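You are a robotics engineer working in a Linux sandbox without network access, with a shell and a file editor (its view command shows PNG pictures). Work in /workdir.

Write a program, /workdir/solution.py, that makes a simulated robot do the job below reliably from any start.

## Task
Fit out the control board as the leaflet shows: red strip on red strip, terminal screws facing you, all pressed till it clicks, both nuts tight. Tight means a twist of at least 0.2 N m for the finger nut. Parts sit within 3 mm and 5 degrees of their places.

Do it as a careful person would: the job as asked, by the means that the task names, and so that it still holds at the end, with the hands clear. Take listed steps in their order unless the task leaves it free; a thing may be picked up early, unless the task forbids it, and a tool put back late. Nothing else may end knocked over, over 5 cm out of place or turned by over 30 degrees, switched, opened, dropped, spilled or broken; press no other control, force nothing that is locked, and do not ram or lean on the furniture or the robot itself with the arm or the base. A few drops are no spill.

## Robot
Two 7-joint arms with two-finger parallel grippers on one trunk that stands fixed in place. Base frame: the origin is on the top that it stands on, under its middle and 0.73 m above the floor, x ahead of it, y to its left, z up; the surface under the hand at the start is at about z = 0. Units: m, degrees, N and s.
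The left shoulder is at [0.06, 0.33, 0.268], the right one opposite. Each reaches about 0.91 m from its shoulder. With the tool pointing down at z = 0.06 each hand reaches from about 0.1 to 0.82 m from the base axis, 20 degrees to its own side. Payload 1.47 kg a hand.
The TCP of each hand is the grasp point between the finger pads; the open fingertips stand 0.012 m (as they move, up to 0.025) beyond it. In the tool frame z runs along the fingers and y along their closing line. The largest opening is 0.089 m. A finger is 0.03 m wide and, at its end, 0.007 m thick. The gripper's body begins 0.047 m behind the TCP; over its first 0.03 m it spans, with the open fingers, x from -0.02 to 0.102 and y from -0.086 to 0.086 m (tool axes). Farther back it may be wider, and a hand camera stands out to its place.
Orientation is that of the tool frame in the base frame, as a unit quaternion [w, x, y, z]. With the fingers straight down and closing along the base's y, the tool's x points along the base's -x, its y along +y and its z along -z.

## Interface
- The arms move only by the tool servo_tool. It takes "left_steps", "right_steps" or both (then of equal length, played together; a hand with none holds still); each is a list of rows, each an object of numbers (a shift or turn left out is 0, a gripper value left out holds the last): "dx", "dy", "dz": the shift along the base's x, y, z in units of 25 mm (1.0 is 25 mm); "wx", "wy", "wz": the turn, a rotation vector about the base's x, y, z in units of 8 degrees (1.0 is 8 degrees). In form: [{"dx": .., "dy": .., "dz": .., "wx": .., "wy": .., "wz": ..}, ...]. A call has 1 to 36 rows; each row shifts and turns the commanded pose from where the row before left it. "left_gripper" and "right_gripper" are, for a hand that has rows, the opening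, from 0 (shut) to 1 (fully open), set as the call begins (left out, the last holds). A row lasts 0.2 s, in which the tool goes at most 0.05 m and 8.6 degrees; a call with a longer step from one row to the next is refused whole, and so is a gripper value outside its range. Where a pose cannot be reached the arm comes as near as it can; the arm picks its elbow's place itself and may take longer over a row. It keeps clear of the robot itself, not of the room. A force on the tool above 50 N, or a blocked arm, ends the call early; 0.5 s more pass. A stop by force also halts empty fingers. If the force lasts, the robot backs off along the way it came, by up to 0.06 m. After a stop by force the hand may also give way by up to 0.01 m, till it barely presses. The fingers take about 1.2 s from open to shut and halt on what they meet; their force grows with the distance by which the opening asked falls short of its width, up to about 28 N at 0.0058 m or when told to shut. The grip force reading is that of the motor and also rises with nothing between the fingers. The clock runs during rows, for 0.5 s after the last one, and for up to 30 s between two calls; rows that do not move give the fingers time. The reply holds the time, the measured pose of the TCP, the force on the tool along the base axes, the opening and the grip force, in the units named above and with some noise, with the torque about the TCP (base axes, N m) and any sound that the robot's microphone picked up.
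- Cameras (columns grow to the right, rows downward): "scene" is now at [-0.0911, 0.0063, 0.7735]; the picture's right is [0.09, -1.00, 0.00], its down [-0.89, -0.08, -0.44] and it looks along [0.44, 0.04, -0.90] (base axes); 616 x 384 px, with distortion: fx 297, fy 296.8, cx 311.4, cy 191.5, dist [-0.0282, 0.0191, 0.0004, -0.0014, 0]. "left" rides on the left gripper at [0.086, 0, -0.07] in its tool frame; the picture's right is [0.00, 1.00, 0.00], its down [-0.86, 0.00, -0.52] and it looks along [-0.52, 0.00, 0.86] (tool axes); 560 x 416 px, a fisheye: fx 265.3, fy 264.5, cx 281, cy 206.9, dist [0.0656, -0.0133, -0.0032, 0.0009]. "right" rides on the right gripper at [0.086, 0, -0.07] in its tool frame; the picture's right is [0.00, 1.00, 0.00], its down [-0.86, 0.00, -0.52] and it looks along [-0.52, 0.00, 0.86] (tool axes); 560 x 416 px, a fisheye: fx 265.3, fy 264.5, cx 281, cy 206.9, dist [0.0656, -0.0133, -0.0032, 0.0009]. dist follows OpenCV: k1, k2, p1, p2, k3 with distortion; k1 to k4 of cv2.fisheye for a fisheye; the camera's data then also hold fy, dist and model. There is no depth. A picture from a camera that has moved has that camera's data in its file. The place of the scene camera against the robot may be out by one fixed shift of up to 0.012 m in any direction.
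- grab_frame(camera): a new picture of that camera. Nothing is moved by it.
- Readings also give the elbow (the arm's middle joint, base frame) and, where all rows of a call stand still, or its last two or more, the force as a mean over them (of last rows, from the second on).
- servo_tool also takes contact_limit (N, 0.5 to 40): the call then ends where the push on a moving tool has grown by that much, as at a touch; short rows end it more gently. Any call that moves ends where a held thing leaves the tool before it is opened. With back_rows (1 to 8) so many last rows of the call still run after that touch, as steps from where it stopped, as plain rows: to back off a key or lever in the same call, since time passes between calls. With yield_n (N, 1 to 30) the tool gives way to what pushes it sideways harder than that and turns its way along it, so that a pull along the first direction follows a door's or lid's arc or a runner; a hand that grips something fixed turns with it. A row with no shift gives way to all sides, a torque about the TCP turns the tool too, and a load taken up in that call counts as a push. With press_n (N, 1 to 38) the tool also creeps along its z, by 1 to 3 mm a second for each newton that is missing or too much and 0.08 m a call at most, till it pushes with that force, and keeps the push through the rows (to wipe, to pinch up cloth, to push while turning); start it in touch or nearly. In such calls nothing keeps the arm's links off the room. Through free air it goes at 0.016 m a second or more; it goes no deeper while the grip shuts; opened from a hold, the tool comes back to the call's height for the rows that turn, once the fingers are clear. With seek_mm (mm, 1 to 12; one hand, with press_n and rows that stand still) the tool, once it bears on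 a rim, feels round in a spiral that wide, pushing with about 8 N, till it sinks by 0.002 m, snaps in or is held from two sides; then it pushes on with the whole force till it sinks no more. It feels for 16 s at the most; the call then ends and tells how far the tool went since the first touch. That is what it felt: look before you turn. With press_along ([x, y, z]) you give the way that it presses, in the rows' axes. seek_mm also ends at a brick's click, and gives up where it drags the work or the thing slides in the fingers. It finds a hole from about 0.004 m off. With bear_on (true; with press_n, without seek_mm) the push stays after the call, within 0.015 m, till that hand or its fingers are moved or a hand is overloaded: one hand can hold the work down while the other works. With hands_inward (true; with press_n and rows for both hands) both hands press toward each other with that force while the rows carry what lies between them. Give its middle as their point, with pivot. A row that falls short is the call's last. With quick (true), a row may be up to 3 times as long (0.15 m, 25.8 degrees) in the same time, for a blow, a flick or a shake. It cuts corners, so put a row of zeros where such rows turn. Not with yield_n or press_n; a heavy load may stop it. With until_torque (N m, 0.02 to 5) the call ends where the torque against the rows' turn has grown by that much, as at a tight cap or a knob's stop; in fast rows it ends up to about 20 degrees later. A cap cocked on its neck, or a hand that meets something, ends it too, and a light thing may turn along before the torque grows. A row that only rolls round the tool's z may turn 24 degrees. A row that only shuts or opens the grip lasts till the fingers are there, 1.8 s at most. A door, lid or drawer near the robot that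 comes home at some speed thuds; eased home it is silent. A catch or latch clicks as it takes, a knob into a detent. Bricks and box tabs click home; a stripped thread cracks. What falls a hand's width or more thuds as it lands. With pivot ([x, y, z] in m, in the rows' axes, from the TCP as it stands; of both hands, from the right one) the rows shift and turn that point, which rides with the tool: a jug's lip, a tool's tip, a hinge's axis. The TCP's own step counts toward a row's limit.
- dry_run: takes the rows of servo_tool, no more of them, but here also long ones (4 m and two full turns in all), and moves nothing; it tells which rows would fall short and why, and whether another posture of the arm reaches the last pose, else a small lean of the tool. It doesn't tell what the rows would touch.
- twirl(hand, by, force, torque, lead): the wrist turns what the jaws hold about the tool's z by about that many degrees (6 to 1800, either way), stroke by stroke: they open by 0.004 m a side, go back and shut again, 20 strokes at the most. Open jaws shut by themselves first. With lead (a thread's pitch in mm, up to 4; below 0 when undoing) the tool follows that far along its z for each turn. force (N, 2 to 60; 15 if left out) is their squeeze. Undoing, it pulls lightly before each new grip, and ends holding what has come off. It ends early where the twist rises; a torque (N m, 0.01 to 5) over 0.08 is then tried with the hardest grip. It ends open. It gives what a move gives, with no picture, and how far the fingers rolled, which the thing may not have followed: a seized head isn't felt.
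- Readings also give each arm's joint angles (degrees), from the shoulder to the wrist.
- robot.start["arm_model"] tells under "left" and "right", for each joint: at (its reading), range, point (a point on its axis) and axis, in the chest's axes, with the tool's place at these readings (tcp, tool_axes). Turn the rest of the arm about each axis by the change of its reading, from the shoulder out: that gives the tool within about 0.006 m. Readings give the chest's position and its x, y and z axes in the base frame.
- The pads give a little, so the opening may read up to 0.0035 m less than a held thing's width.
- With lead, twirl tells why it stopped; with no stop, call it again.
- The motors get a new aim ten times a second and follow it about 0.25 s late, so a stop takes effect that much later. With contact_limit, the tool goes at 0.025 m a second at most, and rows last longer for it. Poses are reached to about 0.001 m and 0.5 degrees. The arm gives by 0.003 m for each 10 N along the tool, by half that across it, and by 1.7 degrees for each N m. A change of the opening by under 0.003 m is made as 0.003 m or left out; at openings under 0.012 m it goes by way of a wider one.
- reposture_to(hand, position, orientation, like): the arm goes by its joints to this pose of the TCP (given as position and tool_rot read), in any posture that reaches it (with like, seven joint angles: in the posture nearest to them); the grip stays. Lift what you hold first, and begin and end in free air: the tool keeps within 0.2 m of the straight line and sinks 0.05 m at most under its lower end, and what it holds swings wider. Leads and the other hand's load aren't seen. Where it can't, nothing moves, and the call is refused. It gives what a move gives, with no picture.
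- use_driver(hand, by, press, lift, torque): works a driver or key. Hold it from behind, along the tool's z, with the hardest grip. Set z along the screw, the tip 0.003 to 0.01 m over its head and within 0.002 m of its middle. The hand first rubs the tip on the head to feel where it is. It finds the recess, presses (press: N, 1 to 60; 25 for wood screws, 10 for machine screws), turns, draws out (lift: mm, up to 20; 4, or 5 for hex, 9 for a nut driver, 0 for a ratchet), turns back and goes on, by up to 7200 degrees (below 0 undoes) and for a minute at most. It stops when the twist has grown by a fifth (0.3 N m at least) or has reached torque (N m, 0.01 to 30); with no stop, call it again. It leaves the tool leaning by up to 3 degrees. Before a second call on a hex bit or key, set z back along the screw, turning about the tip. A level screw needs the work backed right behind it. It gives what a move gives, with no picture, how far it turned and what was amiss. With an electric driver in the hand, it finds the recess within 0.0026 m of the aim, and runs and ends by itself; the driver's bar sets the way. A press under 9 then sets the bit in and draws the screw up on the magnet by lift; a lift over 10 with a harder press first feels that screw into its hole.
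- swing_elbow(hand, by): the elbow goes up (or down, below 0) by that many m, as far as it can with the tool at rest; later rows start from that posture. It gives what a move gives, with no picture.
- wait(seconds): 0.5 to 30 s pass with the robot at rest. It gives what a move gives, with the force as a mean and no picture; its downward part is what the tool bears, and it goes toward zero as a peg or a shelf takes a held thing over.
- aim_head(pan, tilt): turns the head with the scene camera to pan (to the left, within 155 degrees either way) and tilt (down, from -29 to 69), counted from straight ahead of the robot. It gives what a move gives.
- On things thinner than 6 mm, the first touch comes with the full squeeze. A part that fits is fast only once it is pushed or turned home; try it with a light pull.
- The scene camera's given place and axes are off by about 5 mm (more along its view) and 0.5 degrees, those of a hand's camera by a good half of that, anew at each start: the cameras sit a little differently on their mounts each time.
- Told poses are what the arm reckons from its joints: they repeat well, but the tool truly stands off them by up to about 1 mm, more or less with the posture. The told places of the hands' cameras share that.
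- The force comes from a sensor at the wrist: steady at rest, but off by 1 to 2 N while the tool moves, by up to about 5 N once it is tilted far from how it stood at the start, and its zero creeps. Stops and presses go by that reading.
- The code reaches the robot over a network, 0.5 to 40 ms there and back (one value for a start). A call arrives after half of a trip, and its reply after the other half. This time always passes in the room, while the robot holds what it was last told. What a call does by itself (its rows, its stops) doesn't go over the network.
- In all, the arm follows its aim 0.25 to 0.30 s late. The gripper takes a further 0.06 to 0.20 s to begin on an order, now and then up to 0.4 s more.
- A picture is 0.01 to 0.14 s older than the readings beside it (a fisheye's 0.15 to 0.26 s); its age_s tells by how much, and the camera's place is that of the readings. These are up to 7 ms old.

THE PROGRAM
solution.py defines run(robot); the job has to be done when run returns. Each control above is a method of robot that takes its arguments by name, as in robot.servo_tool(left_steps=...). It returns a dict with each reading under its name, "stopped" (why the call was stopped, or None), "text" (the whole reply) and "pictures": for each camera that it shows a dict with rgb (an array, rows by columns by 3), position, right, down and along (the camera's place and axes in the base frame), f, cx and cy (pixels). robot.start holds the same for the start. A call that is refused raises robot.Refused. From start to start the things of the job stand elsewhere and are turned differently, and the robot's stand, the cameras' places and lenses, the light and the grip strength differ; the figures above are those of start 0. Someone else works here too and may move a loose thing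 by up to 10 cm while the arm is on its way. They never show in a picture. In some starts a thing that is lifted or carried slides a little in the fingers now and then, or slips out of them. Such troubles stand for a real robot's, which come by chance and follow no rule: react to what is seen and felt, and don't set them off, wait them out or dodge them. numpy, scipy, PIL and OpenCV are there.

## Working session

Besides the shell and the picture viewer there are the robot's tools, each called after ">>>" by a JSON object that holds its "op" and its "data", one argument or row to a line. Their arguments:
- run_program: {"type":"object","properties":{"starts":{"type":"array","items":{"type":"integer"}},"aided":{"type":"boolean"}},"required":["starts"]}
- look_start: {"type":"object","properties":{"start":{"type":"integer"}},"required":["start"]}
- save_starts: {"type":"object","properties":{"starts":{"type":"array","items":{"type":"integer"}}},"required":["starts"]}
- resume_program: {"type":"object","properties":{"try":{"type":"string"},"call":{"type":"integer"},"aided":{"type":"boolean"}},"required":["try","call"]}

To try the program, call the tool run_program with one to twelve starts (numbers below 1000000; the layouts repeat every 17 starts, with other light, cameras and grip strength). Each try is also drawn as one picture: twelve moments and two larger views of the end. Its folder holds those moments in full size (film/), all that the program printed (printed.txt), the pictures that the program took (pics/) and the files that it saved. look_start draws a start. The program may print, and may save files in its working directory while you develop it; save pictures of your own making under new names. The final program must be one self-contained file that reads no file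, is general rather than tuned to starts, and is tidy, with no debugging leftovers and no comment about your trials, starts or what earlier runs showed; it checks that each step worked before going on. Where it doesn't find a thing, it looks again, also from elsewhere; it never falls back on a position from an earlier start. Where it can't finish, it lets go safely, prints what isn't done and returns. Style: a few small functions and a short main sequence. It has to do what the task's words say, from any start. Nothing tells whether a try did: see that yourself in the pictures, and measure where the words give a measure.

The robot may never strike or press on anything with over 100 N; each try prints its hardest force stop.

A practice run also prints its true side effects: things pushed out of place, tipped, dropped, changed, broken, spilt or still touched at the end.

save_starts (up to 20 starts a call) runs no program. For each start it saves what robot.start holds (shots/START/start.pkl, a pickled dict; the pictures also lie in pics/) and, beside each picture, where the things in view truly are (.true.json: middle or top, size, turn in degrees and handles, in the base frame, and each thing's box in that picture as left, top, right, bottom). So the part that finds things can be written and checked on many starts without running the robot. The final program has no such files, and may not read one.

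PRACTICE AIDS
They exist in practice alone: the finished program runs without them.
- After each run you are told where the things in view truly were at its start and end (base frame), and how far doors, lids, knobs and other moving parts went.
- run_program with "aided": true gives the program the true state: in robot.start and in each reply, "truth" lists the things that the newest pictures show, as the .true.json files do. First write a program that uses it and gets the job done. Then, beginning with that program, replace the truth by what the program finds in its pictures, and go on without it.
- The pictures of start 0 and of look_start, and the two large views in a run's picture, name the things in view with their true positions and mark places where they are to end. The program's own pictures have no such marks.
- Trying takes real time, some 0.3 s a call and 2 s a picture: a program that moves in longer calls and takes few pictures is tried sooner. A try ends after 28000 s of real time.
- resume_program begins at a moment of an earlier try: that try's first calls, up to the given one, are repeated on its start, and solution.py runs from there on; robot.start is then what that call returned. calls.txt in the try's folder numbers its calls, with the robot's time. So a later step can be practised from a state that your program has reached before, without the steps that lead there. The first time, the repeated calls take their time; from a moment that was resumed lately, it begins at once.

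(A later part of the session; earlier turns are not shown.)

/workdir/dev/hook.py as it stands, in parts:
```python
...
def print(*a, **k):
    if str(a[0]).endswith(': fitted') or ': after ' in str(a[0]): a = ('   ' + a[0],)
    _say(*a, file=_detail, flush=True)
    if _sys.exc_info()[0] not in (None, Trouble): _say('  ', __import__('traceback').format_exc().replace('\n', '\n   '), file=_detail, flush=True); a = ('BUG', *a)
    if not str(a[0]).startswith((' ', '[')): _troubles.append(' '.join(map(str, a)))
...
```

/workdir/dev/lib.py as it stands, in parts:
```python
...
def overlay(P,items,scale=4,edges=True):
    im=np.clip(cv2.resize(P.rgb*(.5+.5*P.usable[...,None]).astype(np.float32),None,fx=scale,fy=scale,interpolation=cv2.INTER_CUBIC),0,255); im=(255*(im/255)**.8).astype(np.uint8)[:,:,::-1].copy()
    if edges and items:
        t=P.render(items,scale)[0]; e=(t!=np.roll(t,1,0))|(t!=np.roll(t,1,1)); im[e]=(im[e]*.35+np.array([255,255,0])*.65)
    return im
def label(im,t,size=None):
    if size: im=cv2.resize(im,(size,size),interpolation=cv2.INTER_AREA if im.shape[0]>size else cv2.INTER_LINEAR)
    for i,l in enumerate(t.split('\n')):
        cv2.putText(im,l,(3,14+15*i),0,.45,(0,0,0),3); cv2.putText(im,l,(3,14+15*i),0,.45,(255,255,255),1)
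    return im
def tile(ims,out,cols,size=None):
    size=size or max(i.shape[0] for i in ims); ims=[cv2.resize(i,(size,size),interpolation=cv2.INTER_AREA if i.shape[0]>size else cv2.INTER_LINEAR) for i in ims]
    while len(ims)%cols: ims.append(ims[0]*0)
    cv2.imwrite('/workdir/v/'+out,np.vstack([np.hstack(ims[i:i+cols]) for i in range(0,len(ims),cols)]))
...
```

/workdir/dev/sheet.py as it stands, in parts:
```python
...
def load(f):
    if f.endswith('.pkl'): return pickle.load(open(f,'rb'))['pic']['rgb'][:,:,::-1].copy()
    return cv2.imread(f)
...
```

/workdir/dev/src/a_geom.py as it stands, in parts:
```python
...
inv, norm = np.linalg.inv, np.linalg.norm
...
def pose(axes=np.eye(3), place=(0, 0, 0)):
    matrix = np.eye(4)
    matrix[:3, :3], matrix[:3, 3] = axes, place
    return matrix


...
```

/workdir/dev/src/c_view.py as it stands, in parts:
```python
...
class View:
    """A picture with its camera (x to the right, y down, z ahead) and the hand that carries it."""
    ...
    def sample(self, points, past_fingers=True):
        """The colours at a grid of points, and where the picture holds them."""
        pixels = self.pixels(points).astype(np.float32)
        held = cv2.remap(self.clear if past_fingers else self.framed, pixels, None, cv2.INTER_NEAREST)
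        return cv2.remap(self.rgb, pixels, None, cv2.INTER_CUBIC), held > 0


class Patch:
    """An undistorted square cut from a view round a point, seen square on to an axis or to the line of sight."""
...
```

View /workdir/runs/035_start122/film.png

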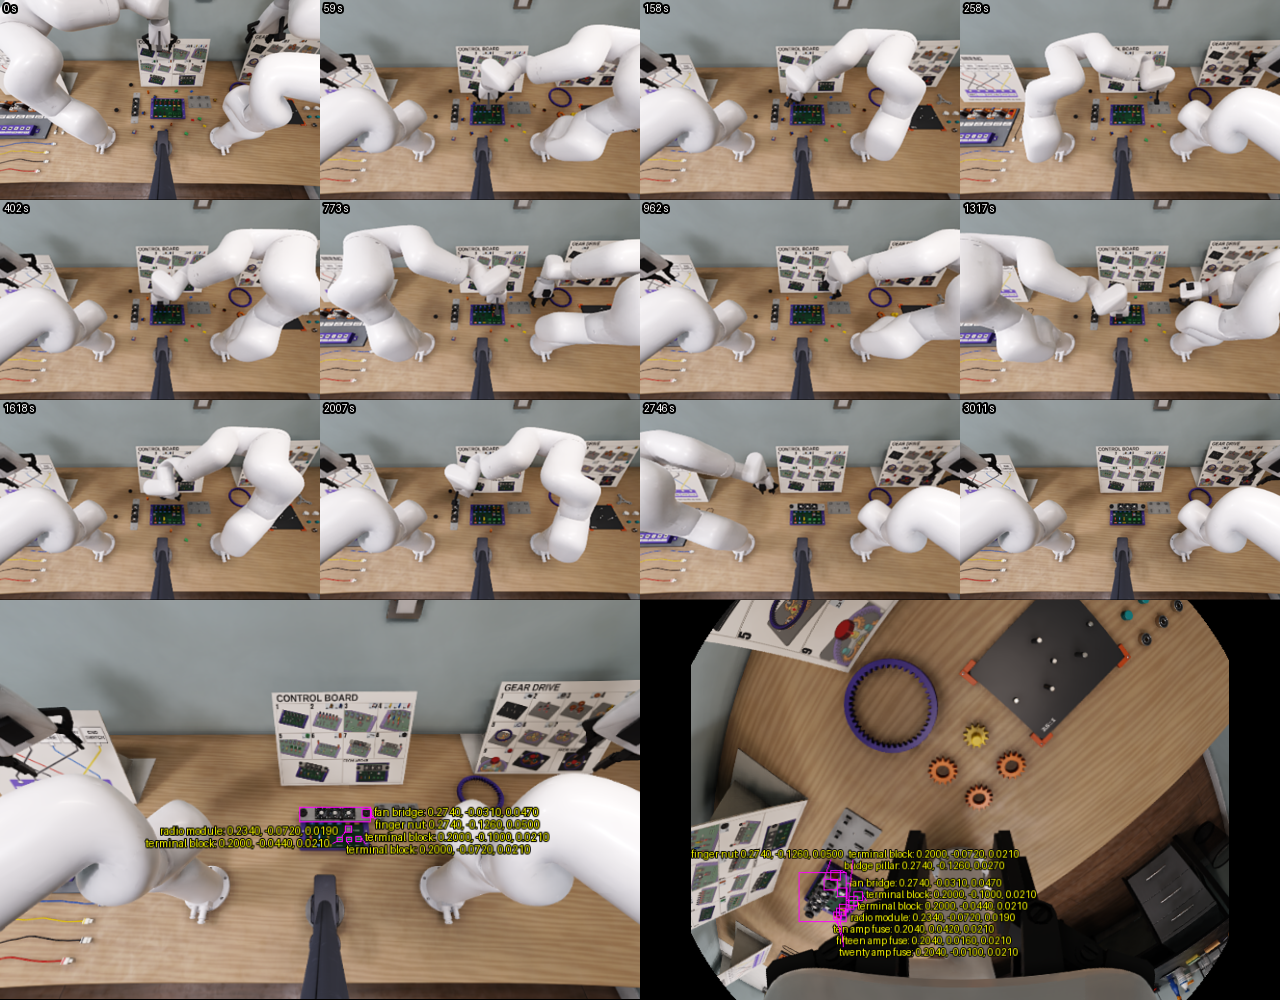

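```bash
cd /workdir; head -5 runs/035_start122/calls.txt; ls runs/035_start122/pics | head -8; grep -n "press_n" runs/035_start122/calls.txt | cut -c1-150 | awk 'NR%3==1' | head -40; cat dev/lib.py; sed -n 1,200p dev/src/b_models.py
```

```text
1 1.3 s servo_tool
2 2.1 s servo_tool
3 5.9 s reposture_to
4 9.5 s reposture_to
5 10.5 s aim_head
000_left.json
000_left.png
000_right.json
000_right.png
000_scene.json
000_scene.png
007_scene.json
007_scene.png
import pickle,time,glob,os,sys,json
for _f in sorted(glob.glob('/workdir/dev/src/*.py')): exec(compile(open(_f).read(),_f,'exec'))
np.set_printoptions(precision=3,suppress=True,linewidth=200); cv2.setNumThreads(1)
class FakeRobot:
    Refused=Exception
    def __init__(s,start): s.start=start
def fake(s=0):
    link=Link(FakeRobot(pickle.load(open(f'/workdir/shots/{s}/start.pkl','rb')))); t=Terrain(); L,R=Arm(link,'left',t),Arm(link,'right',t); L.other,R.other=R,L; return L,R
def overlay(P,items,scale=4,edges=True):
    im=np.clip(cv2.resize(P.rgb*(.5+.5*P.usable[...,None]).astype(np.float32),None,fx=scale,fy=scale,interpolation=cv2.INTER_CUBIC),0,255); im=(255*(im/255)**.8).astype(np.uint8)[:,:,::-1].copy()
    if edges and items:
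        t=P.render(items,scale)[0]; e=(t!=np.roll(t,1,0))|(t!=np.roll(t,1,1)); im[e]=(im[e]*.35+np.array([255,255,0])*.65)
    return im
def label(im,t,size=None):
    if size: im=cv2.resize(im,(size,size),interpolation=cv2.INTER_AREA if im.shape[0]>size else cv2.INTER_LINEAR)
    for i,l in enumerate(t.split('\n')):
        cv2.putText(im,l,(3,14+15*i),0,.45,(0,0,0),3); cv2.putText(im,l,(3,14+15*i),0,.45,(255,255,255),1)
    return im
def tile(ims,out,cols,size=None):
    size=size or max(i.shape[0] for i in ims); ims=[cv2.resize(i,(size,size),interpolation=cv2.INTER_AREA if i.shape[0]>size else cv2.INTER_LINEAR) for i in ims]
    while len(ims)%cols: ims.append(ims[0]*0)
    cv2.imwrite('/workdir/v/'+out,np.vstack([np.hstack(ims[i:i+cols]) for i in range(0,len(ims),cols)]))
def readlog(run,start="*"):
    f=open(glob.glob(f'/workdir/runs/{run:03d}_start{start}/log.pkl')[0],'rb'); out=[]
    while True:
        try: out.append(pickle.load(f))
        except Exception: return out
        e=out[-1]
        if e['name']=='grab_frame' and 'refused' not in e['reply']: e['reply']={**last,**e['reply']}
        elif e['name']!='note' and 'time_s' in e['reply']: last=e['reply']
def toview(e,eye=None):
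    cam=e['args']['camera']; p=dict(e['reply']['pictures'][cam]); p['rgb']=cv2.imdecode(p['rgb'],1); r=e['reply']
    camera=pose(Rotation.from_matrix(np.c_[p['right'],p['down'],p['along']]).as_matrix(),p['position'])
    if cam=='scene': v=View(p,camera)
    else:
        tool=pose((camera@inv(CAMERA_MOUNT))[:3,:3],r[cam+'_position']); v=View(p,tool@(CAMERA_MOUNT if eye is None else eye[cam]),tool,r[cam+'_opening'])
    v.side=cam; v.truth=r.get('truth'); v.raw=p['rgb']; v.read=r; v.tag=e['tag']; return v
def frames(log,tag=None): return [e for e in log if e['name']=='grab_frame' and (tag is None or e['tag']==tag)]
def calib(run,st):
    f=f'/workdir/v/cal_{run}_{st}.pkl'
    if os.path.exists(f): return pickle.load(open(f,'rb'))
    log=readlog(run,st); board=[e for e in log if e['name']=='note' and e['what']=='board'][0]['data']['pose']; eye={}
    for sd in ('right','left'):
        V=[toview(e) for e in frames(log,'cal') if e['args']['camera']==sd]; t=time.time()
        eye[sd],board=calibrate(V,board); print(st,sd,offset(pose(),eye[sd]@inv(CAMERA_MOUNT)),board[:2,3]*1000,round(bearing(board[:,0]),2),round(time.time()-t))
    pickle.dump((eye,board),open(f,'wb')); return eye,board
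NAMES={'blue motor driver':BLUE_DRIVER,'gold motor driver':GOLD_DRIVER,'radio module':RADIO,'ten amp fuse':FUSES[0],'fifteen amp fuse':FUSES[1],'twenty amp fuse':FUSES[2],'terminal block':TERMINAL,'bridge pillar':PILLAR,'fan bridge':BRIDGE,'finger nut':NUT}
RUNS=[(8,3),(8,5),(8,12)]+[(9,s) for s in (1,2,4,7,9,10,13,14,15)]
def offline(run,st,mapit=True):
    eye,board=calib(run,st); log=readlog(run,st); b=Bench(FakeRobot(log[0]['reply'])); b.board=board; b.fitted=[(BOARD,pose())]; b.redraw(); b.log=log; b.eye=eye
    for a in b.arms:
        a.eye=eye[a.side]; j=a.posture(a.home); r=b.link.readings; r[a.side+'_joint angles']=j; r[a.side+'_position']=a.home[:3,3]; r[a.side+'_tool_rot']=np.roll(Rotation.from_matrix(a.home[:3,:3]).as_quat(),1)
    b.views=[toview(e,eye) for e in frames(log,'survey')]
    b.truth={}
    for v in b.views:
        for t in v.truth or []: b.truth[t['name'],tuple(t['centre'])]=t
    b.truth=list(b.truth.values())
    if mapit: find_tray(b); map_strange(b); map_loose(b,b.views)
    return b
def truepose(t):
    kind=NAMES[t['name']]; y=t['yaw']
    r,a={BLUE_DRIVER:(0,90),GOLD_DRIVER:(0,90),RADIO:(0,90),BRIDGE:(0,90),TERMINAL:(0,90)}.get(kind,(0,-90))
    pl=kind.resting(kind.rests[r],y+a); return shift(*(np.array(t['centre'])-carry(pl,kind.shape.middle))[:2],.004*(t['centre'][2]-carry(pl,kind.shape.middle)[2]>.003))@pl
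def seat_of(b,kind):
    x,y,z={BLUE_DRIVER:(34,42,12.3),GOLD_DRIVER:(34,-70,12.3),RADIO:(-6,-42,12.3),TERMINAL:(-40,-42,10.5),PILLAR:(34,96,14.4),BRIDGE:(34,0,40.4),NUT:(34,-96,44.2)}.get(kind,(-36,46,12.4))
    return b.board@shift(x*MM,y*MM,z*MM)
KN={k.name:k for k in KINDS}
def gauge_cases(run,st):
    log=readlog(run,st); out=[]
    for i,e in enumerate(log):
        if e['name']=='note' and e['what']=='gauge':
            d=e['data']; fr=[x for x in log[i-2:i] if x['name']=='grab_frame']
            if len(fr)<2: continue
            tool=d['hands'][0][0]; c=carry(tool@d['grip'],KN[d['kind']].shape.middle)
            T=[t for x in fr for t in x['reply'].get('truth') or [] if norm(np.array(t['centre'])-c)<.015]
            out.append(dict(id=f'{run}:{st}:{e["n"]}',frames=fr,truth=T[0] if T else None,second='gauge' in [x.get('what') for x in log[i-10:i]],**d))
    return out
import zlib
class Halt(BaseException): pass
class Replayer:
    class Refused(Exception): pass
    def __init__(s,log,n,until):
        s.E={e['n']:e for e in log if e['name']!='note'}; s.n=n; s.until=until; s.start=s.reply(max(k for k in s.E if k<=n and 'time_s' in s.E[k]['reply']))
    def reply(s,n):
        r=dict(s.E[n]['reply']); r['pictures']={k:{**p,'rgb':cv2.imdecode(p['rgb'],1)} for k,p in r.get('pictures',{}).items()}; return r
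    def __getattr__(s,name):
        def call(**a):
            s.n+=1
            if s.n>s.until or s.n not in s.E or s.E[s.n]['name']!=name: raise Halt(f'{s.n} {name} {s.E.get(s.n,{}).get("name")}')
            if 'refused' in s.E[s.n]['reply']: raise s.Refused(s.E[s.n]['reply']['refused'])
            return s.reply(s.n)
        return call
_NAMED = {**{k.name: k for k in KINDS}, **{k.name + '.s': k.shape for k in KINDS}, 'BOARD': BOARD, 'TRAY': TRAY}
def at_step(run,st,k,until=10**9,log=None):
    """bench at the checkpoint before step k, with a robot that replays the log"""
    folder=f'/workdir/runs/{run:03d}_start{st}'; d=pickle.loads(zlib.decompress(open(f'{folder}/cp_s{k}.pkl','rb').read())); log=log or readlog(run,st)
    b=Bench(Replayer(log,d['n'],until)); b.log=log
    b.board,b.visited,b.misses=d['board'],d['visited'],d['misses']
    b.fitted,b.scenery=([(_NAMED[s],p) for s,p in d[x]] for x in('fitted','scenery')); b.parts=[Part(_NAMED[x],p) for x,p in d['parts']]
    b.redraw(); b.terrain.set_strange(d['strange']); b.terrain.loose=d['loose']
    for a,(eye,load) in zip(b.arms,d['arms']): a.eye=eye
    if 'rng' in d: b.chance.bit_generator.state=d['rng']
    for a,aim in zip(b.arms,d.get('aims',())): a.aim=aim
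    for v in pickle.loads(zlib.decompress(open(f'{folder}/{d["views"]}','rb').read())):
        w=View.__new__(View); w.__dict__.update(v); w.rgb=w.rgb.astype(np.float32); b.views.append(w)
    return b
def goto(b,n):
    r=b.link.robot; r.n=n; b.link.readings=r.reply(max(k for k in r.E if k<=n and 'time_s' in r.E[k]['reply']))
    for a in b.arms: a.aim=a.tool
def locals_of(name):
    tb=sys.exc_info()[2]; out=None
    while tb:
        if tb.tb_frame.f_code.co_name==name: out=tb.tb_frame.f_locals
        tb=tb.tb_next
    return out
def terrain_pic(b,out,marks=()):
    t=b.terrain; im=np.uint8(np.dstack([np.clip(t.known*4000,0,255),t.loose*255,np.clip(t.strange*1500,0,255)]))
    for p in marks: c=t.cells(np.asarray(p)); cv2.circle(im,(int(c[1]),int(c[0])),6,(255,255,255),2)
    cv2.imwrite('/workdir/v/'+out,cv2.resize(im[::-1,::-1][150:,100:-100],None,fx=.7,fy=.7,interpolation=cv2.INTER_AREA))


# ---------------------------------------------------------------- the kit
# A part's frame lies in the middle of its foot, with the axes that it has when fitted. The board's
# frame lies under its middle, x away from the robot and y to the left.

PCB_TOP, SOCKET_TOP, RAIL_TOP, STUD_TOP = 10.4, 18.4, 14.4, 52.6
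DRIVER_SOCKETS = [(34, y) for y in (70, 42, 14, -14, -42, -70)]
RADIO_SOCKET = (-6, -42)
FUSE_SOCKETS = [(-36, y) for y in (72, 46, 20)]
TERMINAL_SOCKETS = [(-40, y) for y in (-14, -42, -70)]
STUDS = [(34, 96), (34, -96)]


def board_shape():
    def header(x, y, row):
        return (walls('red', 21.8, 4.4, 1.25, PCB_TOP, SOCKET_TOP, x, y + row)
                + walls('black', 21.8, 4.4, 1.25, PCB_TOP, SOCKET_TOP, x, y - row)
                + [box('black', 21.8, 2 * row - 4.4, PCB_TOP, SOCKET_TOP, x, y)])

    solids = [box('purple', 138, 211.5, 0, 6.8), box('pcb', 127, 178, 6.8, PCB_TOP),
              box('metal', 12, 14, PCB_TOP, 15.9, -2.2, 79), box('black', 16, 16, PCB_TOP, 11.9, -3.4, 24.2),
              box('black', 7, 9, PCB_TOP, 11.9, -3.9, 51.3), *header(*RADIO_SOCKET, 8.89)]
    for side, stud in zip((1, -1), STUDS):
        solids += [box('purple', 132, 17, 6.8, RAIL_TOP, 0, side * 97.5),
                   box('purple', 2.5, 178, 6.8, 12.5, side * 64.7),
                   rod('metal', 5.4, RAIL_TOP, STUD_TOP, *stud, sides=8)]
    for (x, y), label in zip(DRIVER_SOCKETS, ['blue'] * 4 + ['gold'] * 2):
        solids += [*header(x, y, 6.35), rod('white', 6.7, 16.3, 16.6, 53.9, y, sides=8),
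                   box(label, 6.5, 16, PCB_TOP, PCB_TOP + 0.1, 17.3, y)]
    for (x, y), label in zip(FUSE_SOCKETS, ('red', 'blue', 'yellow')):
        solids += [*walls('black', 21, 7.6, 2.2, PCB_TOP, 18.9, x, y),
                   box(label, 8.6, 18.2, PCB_TOP, PCB_TOP + 0.1, -53.9, y)]
    for x, y in TERMINAL_SOCKETS:
        solids += walls('green', 11, 18, 1.6, PCB_TOP, SOCKET_TOP, x, y)
    return Shape(solids)


def tray_shape():
    """The grey plate with empty pockets that lies beside the board."""
    return Shape([box('grey', 89, 145, 0, 4)] + [wall for y in (-50, 0, 50) for wall in (
        walls('grey', 21, 7.6, 2.2, 4, 12, -25, y) + walls('grey', 11, 18, 1.6, 4, 12, 28, y))])


def module_solids(row, material):
    solids = [box(material, 20.2, 2 * row - 2.4, 8.2, 10.3)]
    for side, strip in ((1, 'red'), (-1, 'black')):
        solids += [box(strip, 20.2, 2.4, 6.1, 10.3, 0, side * row)]
        solids += [box('pin', 0.7, 0.7, 0, 10.6, 2.54 * x, side * row) for x in np.arange(-3.5, 4)]
    return solids


def driver_shape(colour):
    fins = [box(colour, 1.25, 10.1, 12.4, 23, 2.57 * x) for x in np.arange(-2.5, 3)]
    return Shape(module_solids(6.35, 'black') + [box(colour, 14.1, 10.1, 10.3, 12.4)] + fins)


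def radio_shape():
    return Shape(module_solids(8.89, 'blue') + [box('metal', 13.3, 12.9, 10.3, 13.6, -2.2)])


def fuse_shape(colour):
    return Shape([box(colour, 18.3, 4, 6.5, 17), box(colour, 19, 5.1, 17, 18.9)]
                 + [box('metal', 5, 0.7, 0, 6.5, x) for x in (-4.6, 4.6)])


def terminal_shape():
    screws = [rod('metal', 4.6, 0, 6.3, -15.3, y, sides=8).moved(turn(Y, 90) @ turn(X, 180)) for y in (-3.9, 3.9)]
    holes = [box('black', 4.4, 4.4, 20.6, 20.7, -0.4, y) for y in (-3.9, 3.9)]
    return Shape([box('green', 12.3, 15, 7.9, 20.6), box('green', 6.7, 14.1, 0, 7.9)] + screws + holes)


def pillar_shape():
    return Shape([rod('orange', 14, 0, 26), rod('hole', 6.9, -0.05, 26.05)])


def nut_shape():
    return Shape([rod('black', 25.7, 5, 13.2), rod('black', 14, 0, 5), rod('hole', 6.4, -0.05, 13.25)])


def bridge_shape():
    corner = np.array([[22, 100.7], [20.4, 104.4], [16.7, 106]])
    outline = np.vstack([corner, corner[::-1] * [-1, 1], -corner, corner[::-1] * [1, -1]])
    fans = [solid for y in (-41, 0, 41) for solid in (rod('black', 35, -0.05, 3.8, 0, y),
                                                      box('black', 40.2, 40.2, 3.8, 13.1, 0, y),
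                                                      rod('white', 12.3, 13.1, 13.5, 0, y))]
    holes = [rod('hole', 7.3, -0.05, 3.9, 0, y) for _, y in STUDS]
    return Shape([prism('grey', outline, 0, 3.8), *fans, *holes], rim=10)


@dataclass(eq=False)
class Kind:
    name: str
    shape: Shape
    colour: str   # the material by which it is spotted
    rests: list   # the turns from upright in which it lies still, the commonest first
    twins: list   # the turns round its z that leave it as it was
    holds: list   # how it may be held to be fitted: the axis along which the fingers close, the fingertips' height

    def resting(self, rest, yaw=0):
        """Its pose when it lies on z = 0 with its middle over the origin."""
        turned = turn(Z, yaw) @ rest
        return shift(*-carry(turned, self.shape.middle)[:2], -carry(turned, self.shape.corners)[:, 2].min()) @ turned

    def points(self):
        return np.vstack([solid.points(max(MM, self.shape.radius / 35)) for solid in self.shape.solids])

    def grips(self):
        """Its poses in the tool frame, with the widths there, in which it can be fitted."""
        grips = []
        for (axis, height), side in itertools.product(self.holds, (1, -1)):
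            held = self.points[self.points[:, 2] > height * MM] @ axis
            place = axis * (held.max() + held.min()) / 2 + Z * (height * MM + fingertip(np.ptp(held)))
            grips.append((inv(pose(np.c_[side * np.cross(Z, axis), side * axis, -Z], place)), np.ptp(held)))
        return grips


UPRIGHT, OVERTURNED, HALF_TURN = pose(), turn(X, 180), turn(Z, 180)
ROUND = [turn(Z, angle) for angle in range(0, 360, 30)]
BOARD, TRAY = board_shape(), tray_shape()
BLUE_DRIVER, GOLD_DRIVER = (
    Kind(f'{colour} driver', driver_shape(colour), colour,
         [turn(X, 102), turn(X, -102), UPRIGHT, OVERTURNED, turn(Y, 103), turn(Y, -103)], [UPRIGHT], [(Y, 13)])
    for colour in ('blue', 'gold'))
RADIO = Kind('radio module', radio_shape(), 'blue',
             [UPRIGHT, OVERTURNED, turn(X, 80), turn(X, -80), turn(Y, 80), turn(Y, -80)], [UPRIGHT],
             [(X, 7), (Y, 7), (X, 11), (Y, 11)])
FUSES = [Kind(f'{amps} A fuse', fuse_shape(colour), colour, [turn(X, 88), turn(Y, 88), OVERTURNED],
              [UPRIGHT, HALF_TURN], [(Y, 13)]) for amps, colour in ((10, 'red'), (15, 'blue'), (20, 'yellow'))]
TERMINAL = Kind('terminal block', terminal_shape(), 'green',
                [turn(Y, -90), turn(Y, 90), turn(X, 90), turn(X, -90), UPRIGHT, OVERTURNED], [UPRIGHT],
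                [(X, 14), (Y, 14)])
PILLAR = Kind('pillar', pillar_shape(), 'orange', [UPRIGHT, turn(X, 90)], ROUND, [(X, 14)])
BRIDGE = Kind('fan bridge', bridge_shape(), 'grey', [UPRIGHT, OVERTURNED], [UPRIGHT, HALF_TURN], [(X, 5.5)])
NUT = Kind('finger nut', nut_shape(), 'black', [UPRIGHT, OVERTURNED, turn(X, 90), turn(X, 40)], ROUND,
           [(X, 4), (X, 9.5)])
KINDS = [BLUE_DRIVER, GOLD_DRIVER, RADIO, *FUSES, TERMINAL, PILLAR, BRIDGE, NUT]


@dataclass(eq=False)
class Part:
    kind: Kind
    pose: np.ndarray
    score: float = 0.0  # how much of the pictures (mm2) it explains
    match: float = 0.0  # how well (0 to 1) it and its surroundings look

    def lies_like(self, other):
        return self.kind is other.kind and any(norm(offset(self.pose @ twin, other.pose)[3:]) < 35
                                               for twin in self.kind.twins)

    @property
    def middle(self):
        return carry(self.pose, self.kind.shape.middle)

    @property
    def item(self):
        return self.kind.shape, self.pose


# ---------------------------------------------------------------- the gripper (tool frame)

FULL_OPENING = 0.0888
CAMERA_MOUNT = shift(0.086, 0, -0.07) @ turn(Y, -31.15) @ turn(Z, 90)
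PALM = [box('white', 50, 130, -70, -47), box('white', 76, 130, -140, -70), box('black', 65, 50, -110, -47, 72),
        box('black', 40, 50, -130, -72, -50), rod('white', 88, -300, -140, sides=8)]


def fingertip(opening):
    """How far the fingertips stand beyond the TCP; they swing forward as they shut."""
    return math.sqrt(0.055 ** 2 - (opening / 2 - 0.00894) ** 2) - 0.03004


@functools.lru_cache(maxsize=64)
def finger_shape(opening):
    end, gap = fingertip(opening) / MM, opening / MM / 2
    return Shape([box('black', width, outer - inner, end - back, end - front, 0, side * (gap + (inner + outer) / 2))
                  for side in (-1, 1) for width, inner, outer, front, back in (
                      (30, 0, 6.6, 0, 36), (15, 2, 12.6, 11, 42), (24, 4, 21, 37, 60), (22, 15, 45, 48, 65))])


@functools.lru_cache(maxsize=64)
def finger_points(opening):
    return np.vstack([solid.points(2.5 * MM) for solid in finger_shape(opening).solids])


def hands_clash(one, one_opening, other, other_opening):
    """Whether two grippers at these poses would touch."""
    hands = (one, round(one_opening, 3)), (other, round(other_opening, 3))
    for (tool, opening), (facing, width) in itertools.permutations(hands):
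        fingers, palm = (carry(inv(tool) @ facing, points) for points in (finger_points(width), PALM_POINTS))
        for solids, points, margin in ((finger_shape(opening).solids, fingers, 0.3 * MM),
                                       (PALM, np.vstack([fingers, palm]), 6 * MM)):
            if any(((points @ solid.planes[:, :3].T + solid.planes[:, 3]).max(1) < margin).any() for solid in solids):
                return True
    return False


FINGER_SWEEP = np.vstack([finger_points(opening)[::3] for opening in (0, 0.03, 0.06, FULL_OPENING)])
```

```bash
cd /workdir/dev; export OMP_NUM_THREADS=1 OPENBLAS_NUM_THREADS=1; cat ../runs/035_start122/pics/$(ls ../runs/035_start122/pics | grep json | sed -n 100p); echo; sed -n 1,60p src/c_view.py | grep -n "class View" -A32
cat > pv.py <<'E'
from lib import *
def pics(run,st):
    out=[]
    for f in sorted(glob.glob(f'/workdir/runs/{run:03d}_start{st}/pics/*.json'),key=lambda f:int(f.split('/')[-1].split('_')[0])):
        if 'scene' in f or 'true' in f: continue
        p=json.load(open(f)); p['rgb']=cv2.imread(f[:-5]+'.png')[:,:,::-1]
        v=View(p,pose(Rotation.from_matrix(np.c_[p['right'],p['down'],p['along']]).as_matrix(),p['position'])); v.n=int(f.split('/')[-1].split('_')[0]); v.side=f.split('_')[-1][:-5]; v.raw=p['rgb']; out.append(v)
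    return out
if __name__=='__main__':
    run,st=int(sys.argv[1]),int(sys.argv[2]); pt=np.array([float(x) for x in sys.argv[3:6]]); lo,hi=int(sys.argv[6]),int(sys.argv[7]); rad=float(sys.argv[8]) if len(sys.argv)>8 else .045
    V=[v for v in pics(run,st) if lo<=v.n<=hi and norm(v.camera[:3,3]-pt)<.2 and v.sample(pt[None])[1].all()]
    print([v.n for v in V])
    tile([label(overlay(Patch(v,pt,rad),[],3),f'{v.n} {v.side}',320) for v in V[:16]],'pv.png',4)
E
python pv.py 35 122 0.274 -0.08 0.022 250 900
```

```text
{"position": [0.3496, 0.3008, 0.0669], "right": [0.9977, 0.0674, 0.0112], "down": [-0.0425, 0.486, 0.8729], "along": [0.0534, -0.8714, 0.4877], "f": 265.3, "cx": 281.0, "cy": 206.9, "fy": 264.5, "dist": [0.0656, -0.0133, -0.0032, 0.0009], "model": "fisheye", "age_s": 0.174}Traceback (most recent call last):
  File "/workdir/dev/pv.py", line 11, in <module>
    V=[v for v in pics(run,st) if lo<=v.n<=hi and norm(v.camera[:3,3]-pt)<.2 and v.sample(pt[None])[1].all()]
                  ~~~~^^^^^^^^
  File "/workdir/dev/pv.py", line 7, in pics
    v=View(p,pose(Rotation.from_matrix(np.c_[p['right'],p['down'],p['along']]).as_matrix(),p['position'])); v.n=int(f.split('/')[-1].split('_')[0]); v.side=f.split('_')[-1][:-5]; v.raw=p['rgb']; out.append(v)
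  File "/workdir/dev/src/c_view.py", line 77, in __init__
    outline = self.pixels(carry(tool, solid.points(10 * MM)))
                          ~~~~~^^^^^^^^^^^^^^^^^^^^^^^^^^^^^
  File "/workdir/dev/src/a_geom.py", line 51, in carry
    return np.asarray(points) @ matrix[:3, :3].T + matrix[:3, 3]
                                ~~~~~~^^^^^^^^
TypeError: 'NoneType' object is not subscriptable
```

```bash
cd /workdir/dev; export OMP_NUM_THREADS=1 OPENBLAS_NUM_THREADS=1; sed -n 55,130p src/c_view.py
sed -i 's/v=View(p,pose(Rotation.from_matrix(np.c_\[p\[.right.\],p\[.down.\],p\[.along.\]\]).as_matrix(),p\[.position.\]));/cam=pose(Rotation.from_matrix(np.c_[p["right"],p["down"],p["along"]]).as_matrix(),p["position"]); v=View(p,cam,cam@inv(CAMERA_MOUNT),.02);/' pv.py; python pv.py 35 122 0.274 -0.08 0.022 250 900
```

```text
    return WOOD / np.median(pixels[wooden], 0)


# ---------------------------------------------------------------- pictures and model fitting

PALM_ROW, LENS_CIRCLE, LENS_BLUR, EDGE_NOISE = 358, 290, 0.75, 12.0


class View:
    """A picture with its camera (x to the right, y down, z ahead) and the hand that carries it."""

    def __init__(self, picture, camera, tool=None, opening=0.0):
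        self.rgb = (picture['rgb'] * balance(picture['rgb'])).astype(np.float32)
        self.camera, self.tool, self.opening = camera, tool, opening
        self.focal = np.array([picture['f'], picture['fy']])
        self.centre = np.array([picture['cx'], picture['cy']])
        self.fisheye, self.dist = picture['model'] == 'fisheye', picture['dist']
        self.framed, fingers = np.zeros((2, *self.rgb.shape[:2]), np.uint8)
        self.framed[2:PALM_ROW if self.fisheye else -2, 2:-2] = 1
        if self.fisheye:
            self.framed &= norm(np.dstack(np.indices(fingers.shape)[::-1]) - self.centre, axis=-1) < LENS_CIRCLE
            for solid in finger_shape(round(opening, 4)).solids:
                outline = self.pixels(carry(tool, solid.points(10 * MM)))
                cv2.fillConvexPoly(fingers, cv2.convexHull(np.int32(outline + 0.5)), 1)
        self.clear = self.framed & ~grow(fingers, 7 if self.fisheye else 0)

    def pixels(self, points):
        x, y, z = np.moveaxis(carry(inv(self.camera), points), -1, 0)
        aside = np.hypot(x, y) + 1e-9
        ray = np.arctan2(aside, z) if self.fisheye else np.minimum(aside / np.maximum(z, 1e-6), 1.5)
        bent = ray * np.polyval([*self.dist[:4 if self.fisheye else 2][::-1], 1], ray * ray)
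        return np.stack([x, y], -1) * (bent / aside)[..., None] * self.focal + self.centre

    def sample(self, points, past_fingers=True):
        """The colours at a grid of points, and where the picture holds them."""
        pixels = self.pixels(points).astype(np.float32)
        held = cv2.remap(self.clear if past_fingers else self.framed, pixels, None, cv2.INTER_NEAREST)
        return cv2.remap(self.rgb, pixels, None, cv2.INTER_CUBIC), held > 0


class Patch:
    """An undistorted square cut from a view round a point, seen square on to an axis or to the line of sight."""

    def __init__(self, view, point, radius, axis=None, pitch=0.0, past_fingers=True):
        self.view, self.point = view, np.asarray(point, float)
        sight = self.point - view.camera[:3, 3]
        ahead = unit(sight) if axis is None else axis * np.sign(axis @ sight)
        right = unit(np.cross(np.cross(ahead, view.camera[:3, 0]), ahead))
        self.camera = pose(np.c_[right, np.cross(ahead, right), ahead], view.camera[:3, 3])
        self.size = int(2 * radius / max(pitch, norm(sight) / view.focal[0]))
        self.pitch = 2 * radius / self.size
        self.rgb, self.usable = view.sample(self.points(), past_fingers)
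        self.shades = np.clip(self.rgb / 4, 0, 63).astype(np.int32) @ np.int32([64 * 64, 64, 1])

    def ticks(self, fine=1):
        """The slopes of the rays through the columns and through the rows."""
        steps = ((np.arange(self.size * fine) + 0.5) / fine - self.size / 2) * self.pitch
        x, y, z = carry(inv(self.camera), self.point)
        return np.float32((x + steps) / z), np.float32((y + steps) / z)

    def points(self):
        rays = np.dstack([*np.meshgrid(*self.ticks()), np.ones((self.size, self.size))])
        return carry(self.camera, rays * carry(inv(self.camera), self.point)[2])

    def unlike(self, material):
        return colour_table(material)[self.shades]

    def unexplained(self, items):
        """How unlike each pixel is to the (shape, pose) pairs on the bare table, or to the lamps' glare on them."""
        return np.min([self.unlike(look) + 0.25 * (look != name)
                       + ~grow(cover > 0, 2) * np.float32(0.2 if name == 'wood' else 1)
                       for name, cover in self.materials(items).items() for look in (name, *GLARE.get(name, ()))], 0)

    def materials(self, items, fine=1):
        """For each material that (shape, pose) pairs would show, the share of each pixel that it covers."""
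        names = np.array(['wood'] + [name for shape, _ in items for name in shape.materials])Traceback (most recent call last):
  File "/workdir/dev/pv.py", line 11, in <module>
    V=[v for v in pics(run,st) if lo<=v.n<=hi and norm(v.camera[:3,3]-pt)<.2 and v.sample(pt[None])[1].all()]
                                                                                 ~~~~~~~~^^^^^^^^^^
  File "/workdir/dev/src/c_view.py", line 91, in sample
    held = cv2.remap(self.clear if past_fingers else self.framed, pixels, None, cv2.INTER_NEAREST)
cv2.error: OpenCV(4.12.0) /io/opencv/modules/imgproc/src/imgwarp.cpp:1821: error: (-215:Assertion failed) ((map1.type() == CV_32FC2 || map1.type() == CV_16SC2) && map2.empty()) || (map1.type() == CV_32FC1 && map2.type() == CV_32FC1) in function 'remap'
```

```bash
cd /workdir/dev; export OMP_NUM_THREADS=1 OPENBLAS_NUM_THREADS=1; sed -i 's/v.sample(pt\[None\])/v.sample(pt[None,None])/' pv.py; python pv.py 35 122 0.274 -0.08 0.022 250 900
```

```text
[321, 397, 460, 512, 647, 667, 693, 716, 786]
```

View /workdir/v/pv.png

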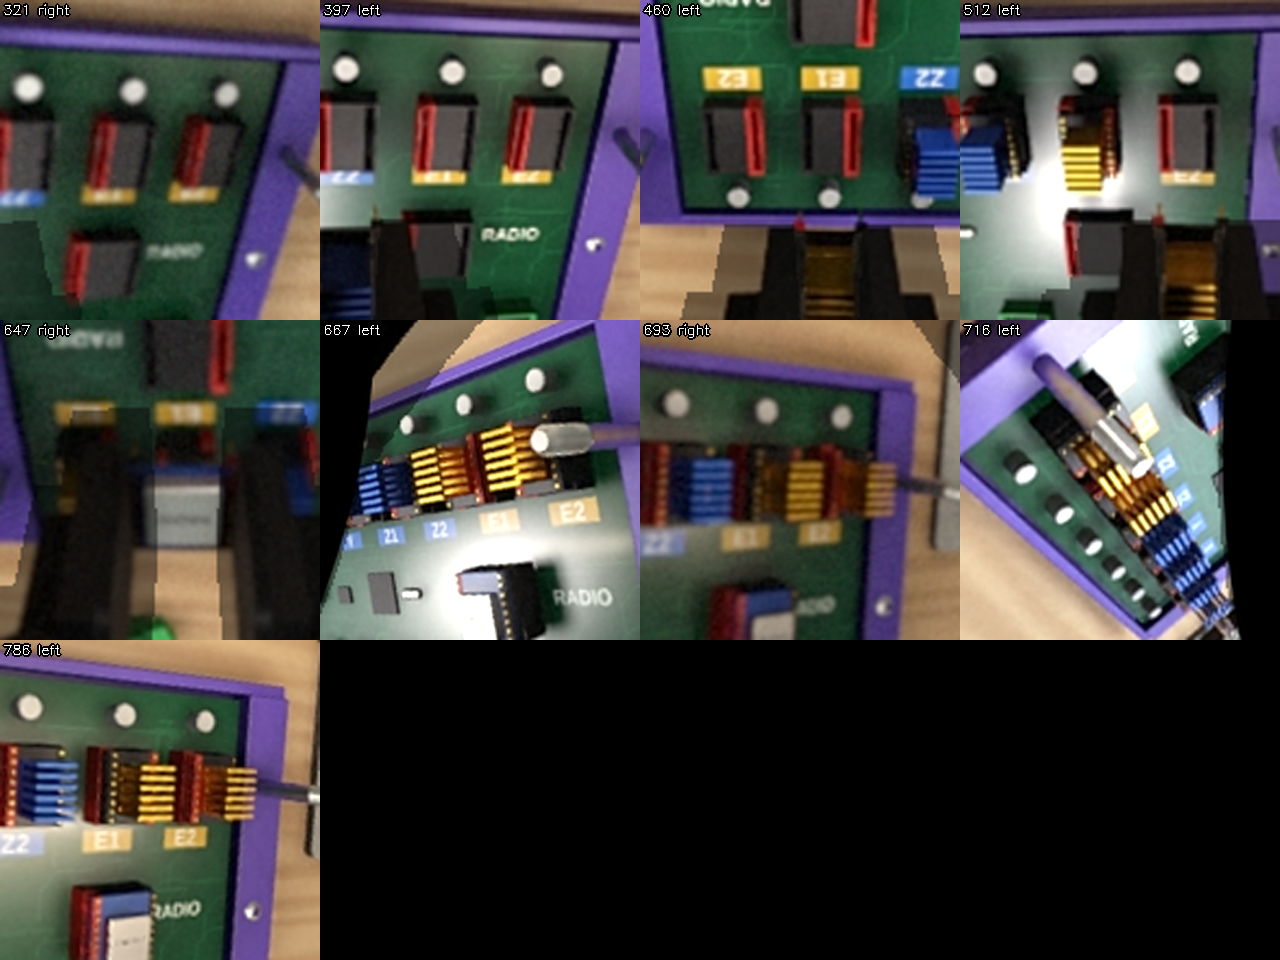

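```bash
cd /workdir/dev; export OMP_NUM_THREADS=1 OPENBLAS_NUM_THREADS=1; cat src/h_handle.py; sed -n 400,465p ../runs/035_start122/calls.txt | tr '\n' ';'; ls ../runs/035_start122/pics | grep png | awk -F_ '$1>=395 && $1<=465' | tr '\n' ' '
```

```text
# ---------------------------------------------------------------- taking, moving and passing parts

def squeeze(arm, width, leeway=2.5 * MM):
    """Shuts the fingers, and checks that they hold something of this width, or within a leeway under it."""
    arm.set_opening(0)
    if not max(width - leeway, 2 * MM) < arm.opening < width + 2.5 * MM:
        raise Trouble(f'the {arm.side} fingers shut to {arm.opening / MM:.1f} mm, not to {width / MM:.1f} mm')


def aim(bench, kind, seat):
    """Brings a hand over a loose part and looks again until it is sure of it. Gives the arm, the hold and the part."""
    studied, guesses = find(bench, kind, seat)
    views = studied
    for _ in range(4):
        part = guesses[0]
        map_loose(bench, views, [part.item])
        plan = best_hold(bench, part, seat)
        if plan is None:
            note_part(bench, part.middle, [])
            raise Trouble(f'no hand can get hold of the {kind.name}')
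        arm, hold = plan
        over, wide = shift(z=STANDOFF) @ hold.tool, min(hold.width + 0.035, FULL_OPENING)
        spare = min(arm.room(arm.posture(over), wide), bench.terrain.clearance(swept(over, hold.opening, wide)))
        with bench.attempting(hold.tool):
            arm.spread(wide if spare > 0.008 else hold.opening)
            arm.travel(over)
            if hold.purpose == 'drag':
                return arm, hold, part
            views = [*studied, arm.look()]
            guesses = identify(bench, views, guesses[:3])
            note_part(bench, part.middle, guesses[:1])
            if not guesses or guesses[0].kind is not kind:
                raise Trouble(f'the {kind.name} is no longer where it was seen')
        seen = guesses[0]
        change = min((offset(part.pose, seen.pose @ twin) for twin in kind.twins), key=norm)
        spin = 0 if kind.twins is ROUND and part.pose[2, 2] ** 2 > 0.9 else (part.pose[:3, :3] @ change[3:])[2]
        if norm(seen.middle - part.middle) < 2 * MM and abs(spin) < 5 and norm(change[3:]) < 16:
            motion = shift(*(seen.middle - part.middle)[:2]) @ about(part.middle, turn(Z, spin))
            hold.tool = motion @ hold.tool
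            return arm, hold, Part(kind, motion @ part.pose)
    raise Trouble(f'the pictures of the {kind.name} do not agree')


def way_out(bench, arm, hold, part):
    """The level shift by which a part is best drawn out of a tight place."""
    terrain, points, room = bench.terrain, carry(part.pose, part.kind.points[::5]), bench.terrain.room()

    def hindrance(way):
        track = (points + np.linspace(0.2, 1, 5)[:, None, None] * way).reshape(-1, 3)
        return (100 * np.mean(terrain.heights[terrain.cells(track)] > points[:, 2].min() + MM)
                + 3 * terrain.hems_in(points + way, 9)
                + 10 * terrain.crowding(track) / len(track) - 20 * room[terrain.cells(part.middle + way)]
                + 20 * norm((part.middle + way - (0.28, 0, 0)) * (1, 0.5, 0)) + bench.chance.random() / 2
                + max(arm.strain(shift(*way + height * Z) @ hold.tool) for height in (0, STANDOFF)) / 10)

    return min((turn(Z, angle)[:3, 0] * DRAG for angle in range(0, 360, 15)), key=hindrance)


def take(bench, arm, hold, part):
    """Lowers the fingers round a part, grips it and lifts it, gently at first."""
    with bench.attempting(hold.tool), arm.retreating(shift(z=STANDOFF) @ hold.tool, hold.opening):
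        arm.glide(shift(z=STANDOFF * 0.7) @ hold.tool, opening=hold.opening)
        if arm.feel_to(hold.tool) > 2 * MM:
            raise Trouble(f'the fingers met something on their way to the {part.kind.name}')
        squeeze(arm, hold.width, hold.width / 2 if hold.purpose == 'move' else 2.5 * MM)
        grip = inv(pose(hold.tool[:3, :3], arm.tool[:3, 3])) @ part.pose
        if part.kind is BRIDGE and bench.terrain.hems_in(carry(part.pose, BRIDGE.points), 2):  # it fits under the board
            arm.feel_to(shift(*way_out(bench, arm, hold, part)) @ arm.aim, 8)
        if arm.move(shift(z=0.009) @ arm.aim, 0.003, contact_limit=8 + np.clip(arm.reading('ft_force')[2], 0, 25)):
            note_part(bench, part.middle, [part] if arm.opening < 2 * MM else [])
            raise Trouble(f'the {part.kind.name} does not come up')
        arm.load, arm.lying = (part.kind, shift(y=-carry(grip, part.kind.shape.middle)[1]) @ grip), part.pose
        arm.glide(shift(z=STANDOFF - 0.004) @ arm.aim, settle=0, step=0.012)
        arm.check_load()
    note_part(bench, part.middle, [])


def free_spots(bench, radius):
    """Points of the bare table with room round them, the handiest first."""
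    terrain = bench.terrain
    points = np.mgrid[0.16:0.46:0.015, -0.48:0.48:0.015, :1].T.reshape(-1, 3)
    spare = terrain.room()[terrain.cells(points)] - radius
    cost = -np.minimum(spare, 0.035) * 12 + np.abs(points[:, 0] - 0.28) + np.abs(points[:, 1]) * 0.3
    return points[spare > 0.005][np.argsort(cost[spare > 0.005])]


def resting_places(bench, arm):
    """The places on the bare table at which the arm can put its part down as it lay before, the handiest first."""
    kind, grip = arm.load
    lying, terrain, options = kind.resting(arm.lying), bench.terrain, []
    for rank, spot in enumerate(free_spots(bench, kind.shape.radius * (0.4 if kind is BRIDGE else 1))[:240:4]):
        for yaw in range(0, 360, 20):
            part = Part(kind, shift(*spot) @ turn(Z, yaw) @ lying)
            joints = arm.posture(part.pose @ inv(grip))
            if joints is not None:
                cost = rank / 15 + 3 * norm(spot - arm.tool[:3, 3]) + arm.effort(joints)
                options.append((cost + bench.chance.random() / 2, part))
    for _, part in sorted(options, key=lambda option: option[0]):
        tool = part.pose @ inv(grip)
        points = np.vstack([carry(part.pose, kind.points), swept(tool, arm.opening, arm.opening + 0.012)])
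        if not (terrain.heights[terrain.cells(points)].any() or terrain.crowding(points)
                or arm.strain(tool) + arm.strain(shift(z=STANDOFF + 0.005) @ tool) == math.inf):
            yield part


def set_down(bench, arm, seat):
    """Puts the held part on the bare table, if it can at a place from which it can be taken and fitted."""
    def is_handy(part):
        plan = seat is not None and best_hold(bench, part, seat, makeshifts=False)
        return plan and plan[1].purpose != 'move'

    grip, places = arm.load[1], list(itertools.islice(resting_places(bench, arm), 12))
    for part in itertools.chain(filter(is_handy, places), places):
        tool = part.pose @ inv(grip)
        try:
            arm.travel(shift(z=STANDOFF + 0.005) @ tool, settle=0)
        except Trouble:
            arm.check_load()
            continue
        arm.feel_to(shift(z=3 * MM) @ tool, 3)
        arm.feel_to(shift(z=-MM) @ tool, 3, MM)
        bench.terrain.loose |= bench.terrain.layer([part.item]) > 0
        note_part(bench, part.middle, [part])
        return let_go(arm, arm.opening + 0.01)
    raise Trouble(f'there is no room to put the {arm.load[0].name} down')


def drag(bench, arm, hold, part):
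    """Draws a part out of a tight place, under the tips of the shut fingers."""
    way = way_out(bench, arm, hold, part)
    bench.misses.append(hold.tool)
    arm.set_opening(0)
    arm.feel_to(shift(z=-4 * MM) @ hold.tool, 2)
    arm.servo([dict(zip(('dx', 'dy'), way / 0.025 / 12))] * 12, press_n=4, press_along=[0, 0, -1])
    arm.aim = arm.tool
    arm.glide(shift(z=STANDOFF + 0.005) @ arm.aim, settle=0, step=0.012)
    note_part(bench, part.middle, [Part(part.kind, shift(*way / 2) @ part.pose)])


def let_go(arm, opening):
    arm.load = None
    arm.set_opening(opening)
    arm.glide(shift(z=STANDOFF + 0.005) @ arm.tool, settle=0, step=0.012)


def meeting_options(bench, arm, relations):
    """Poses drawn at random that both hands can reach, as (cost, the relation's number, pose), the cheapest first."""
    other, options = arm.other, []
    for x, y, z, side, pitch, roll in bench.chance.uniform((0.14, -0.25, 0.08, 0, -100, -40),
                                                           (0.45, 0.25, 0.22, 360, 100, 40), (3500, 6)):
        tool = pointing_down((x, y, z), side, pitch) @ turn(X, roll)
        if tool[1, 2] * arm.sign < -0.2 or (joints := arm.posture(tool)) is None:
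            continue
        own = arm.effort(joints) + 2 * bench.is_over_board(tool[:3, 3], 0.04) + 30 * z
        for number, (cost, poses) in enumerate(relations):
            if (tool @ poses[0])[2, 2] < 0.2 and (facing := other.posture(tool @ poses[0])) is not None:
                options.append((cost + own + other.effort(facing), number, tool))
    return sorted(options, key=lambda option: option[0])


def meeting(bench, arm, relations):
    """A pose for a hand, low over the bare table, at which the other one can take up one of some lists of poses
    (in the first hand's frame). The lists come with a cost; gives the pose and the number of the list."""
    for _ in range(5):
        for _, number, tool in meeting_options(bench, arm, relations):
            own = [arm.posture(tool @ shift(z=-back)) for back in (0, 0.05)]
            facing = [arm.other.posture(tool @ step) for step in relations[number][1]]
            if all(joints is not None and hand.can_pass(joints) for hand, postures in ((arm, own), (arm.other, facing))
                   for joints in postures) and arm.gap_to(own[0], facing[0]) > 0.005:
                return tool, number
    raise Trouble('the hands find no place to meet')


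def gauge(holder, views, leeway):
    """Corrects the held part's pose in the fingers, in which it may have slid or turned, from pictures."""
    part, hands = holder.held, [arm.fingers for arm in (holder, holder.other)]
    radius = part.kind.shape.radius * 1.6
    patches = [Patch(view, part.middle, radius, pitch=radius / 120, past_fingers=False) for view in views]
    motion = refine(patches, [part.item], pose(holder.tool[:3, :3], part.middle), leeway, (3.2, 2.1, 1.2, 0.7), hands)
    holder.load = part.kind, inv(holder.tool) @ motion @ part.pose


def hand_over(bench, giver, seat):
    """Passes the held part to the other hand, which takes it by its head. Gives that arm."""
    taker, (kind, given) = giver.other, giver.load
    grips = receiving_grips(taker, kind, given, giver.opening, seat)
    tool, number = meeting(bench, giver, [(cost, [given @ inv(grip) @ shift(z=-back) for back in (0.06, 0)])
                                          for cost, grip, _ in grips])
    _, grip, width = grips[number]
    giver.travel(tool)
    with giver.keeping_still():
        taker.travel(giver.held.pose @ inv(grip) @ shift(z=-0.06), settle=0)
    taker.glide(giver.held.pose @ inv(grip) @ shift(z=-0.03), settle=3, opening=width + 0.035)
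    giver.check_load()
    gauge(giver, [giver.look(), taker.look()], (3, 1, 3, 1, 8, 1))
    goals = (giver.held.pose @ inv(grip) @ shift(z=-back * MM) for back in np.arange(0, 3, 0.5))
    goal = next((goal for goal in goals if not hands_clash(giver.tool, giver.opening, goal, width)), None)
    if goal is None:
        raise Trouble(f'too little of the {kind.name} stands out of the fingers')
    with taker.retreating(goal @ shift(z=-0.06), width + 0.01):
        taker.glide(goal @ shift(z=-0.018), opening=width + 0.01)
        if taker.feel_to(goal) > 2 * MM:
            raise Trouble(f'the fingers met something on their way to the {kind.name}')
        squeeze(taker, width)
    taker.load, taker.lying, giver.load = (kind, inv(goal) @ giver.held.pose), UPRIGHT, None
    giver.set_opening(giver.opening + 0.012)
    giver.glide(giver.tool @ shift(z=-0.05), settle=3, step=0.012, opening=FULL_OPENING)
    taker.check_load()
    gauge(taker, [giver.look(), taker.look()], (2, 0, 2, 0, 1, 0))
    return taker


def fetch(bench, kind, seat):
    """Gets a part into a hand in a grip in which it can be fitted. Gives that arm."""
    for _ in range(4):
        arm, hold, part = aim(bench, kind, seat)
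        if hold.purpose == 'drag':
            drag(bench, arm, hold, part)
            continue
        take(bench, arm, hold, part)
        if hold.purpose != 'move':
            return arm if hold.purpose == 'fit' else hand_over(bench, arm, seat)
        set_down(bench, arm, seat)
    raise Trouble(f'the {kind.name} cannot be laid so that it can be fitted')
400 718.8 s servo_tool;401 720.1 s reposture_to;402 721.6 s servo_tool;403 721.6 s grab_frame;404 721.7 s grab_frame;405 723.5 s servo_tool;406 725.2 s servo_tool;407 726.6 s servo_tool;408 727.8 s servo_tool;409 729.9 s servo_tool;410 730.0 s grab_frame;411 730.0 s grab_frame;412 734.2 s reposture_to;413 735.5 s servo_tool;414 735.5 s grab_frame;415 738.7 s servo_tool;416 739.7 s servo_tool;417 741.6 s servo_tool;418 742.6 s servo_tool;419 743.6 s servo_tool;420 745.5 s servo_tool;421 747.3 s servo_tool;422 749.1 s servo_tool;423 750.8 s servo_tool;424 752.4 s servo_tool;425 753.2 s servo_tool;426 754.7 s servo_tool;427 755.5 s servo_tool;428 762.9 s reposture_to;429 763.6 s servo_tool;430 764.8 s servo_tool;431 764.8 s grab_frame;432 772.9 s servo_tool;433 774.3 s servo_tool;434 774.3 s grab_frame;435 777.9 s servo_tool;436 780.0 s servo_tool;437 781.4 s servo_tool;438 782.8 s servo_tool;439 783.9 s servo_tool;440 789.0 s servo_tool;441 792.1 s reposture_to;442 792.8 s servo_tool;443 794.2 s servo_tool;444 796.1 s reposture_to;445 797.9 s reposture_to;446 799.1 s servo_tool;447 800.9 s reposture_to;448 802.3 s servo_tool;449 802.3 s grab_frame;450 802.3 s grab_frame;451 804.3 s servo_tool;452 806.0 s servo_tool;453 807.2 s servo_tool;454 808.4 s servo_tool;455 810.5 s servo_tool;456 810.5 s grab_frame;457 810.6 s grab_frame;458 814.0 s servo_tool;459 817.1 s reposture_to;460 817.9 s servo_tool;461 820.1 s reposture_to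;462 822.0 s reposture_to;463 823.4 s servo_tool;464 823.4 s grab_frame;465 827.0 s servo_tool;397_left.png 411_right.png 414_right.png 427_right.png 432_right.png 435_right.png 448_right.png 449_left.png 456_right.png 457_left.png 460_left.png 
```

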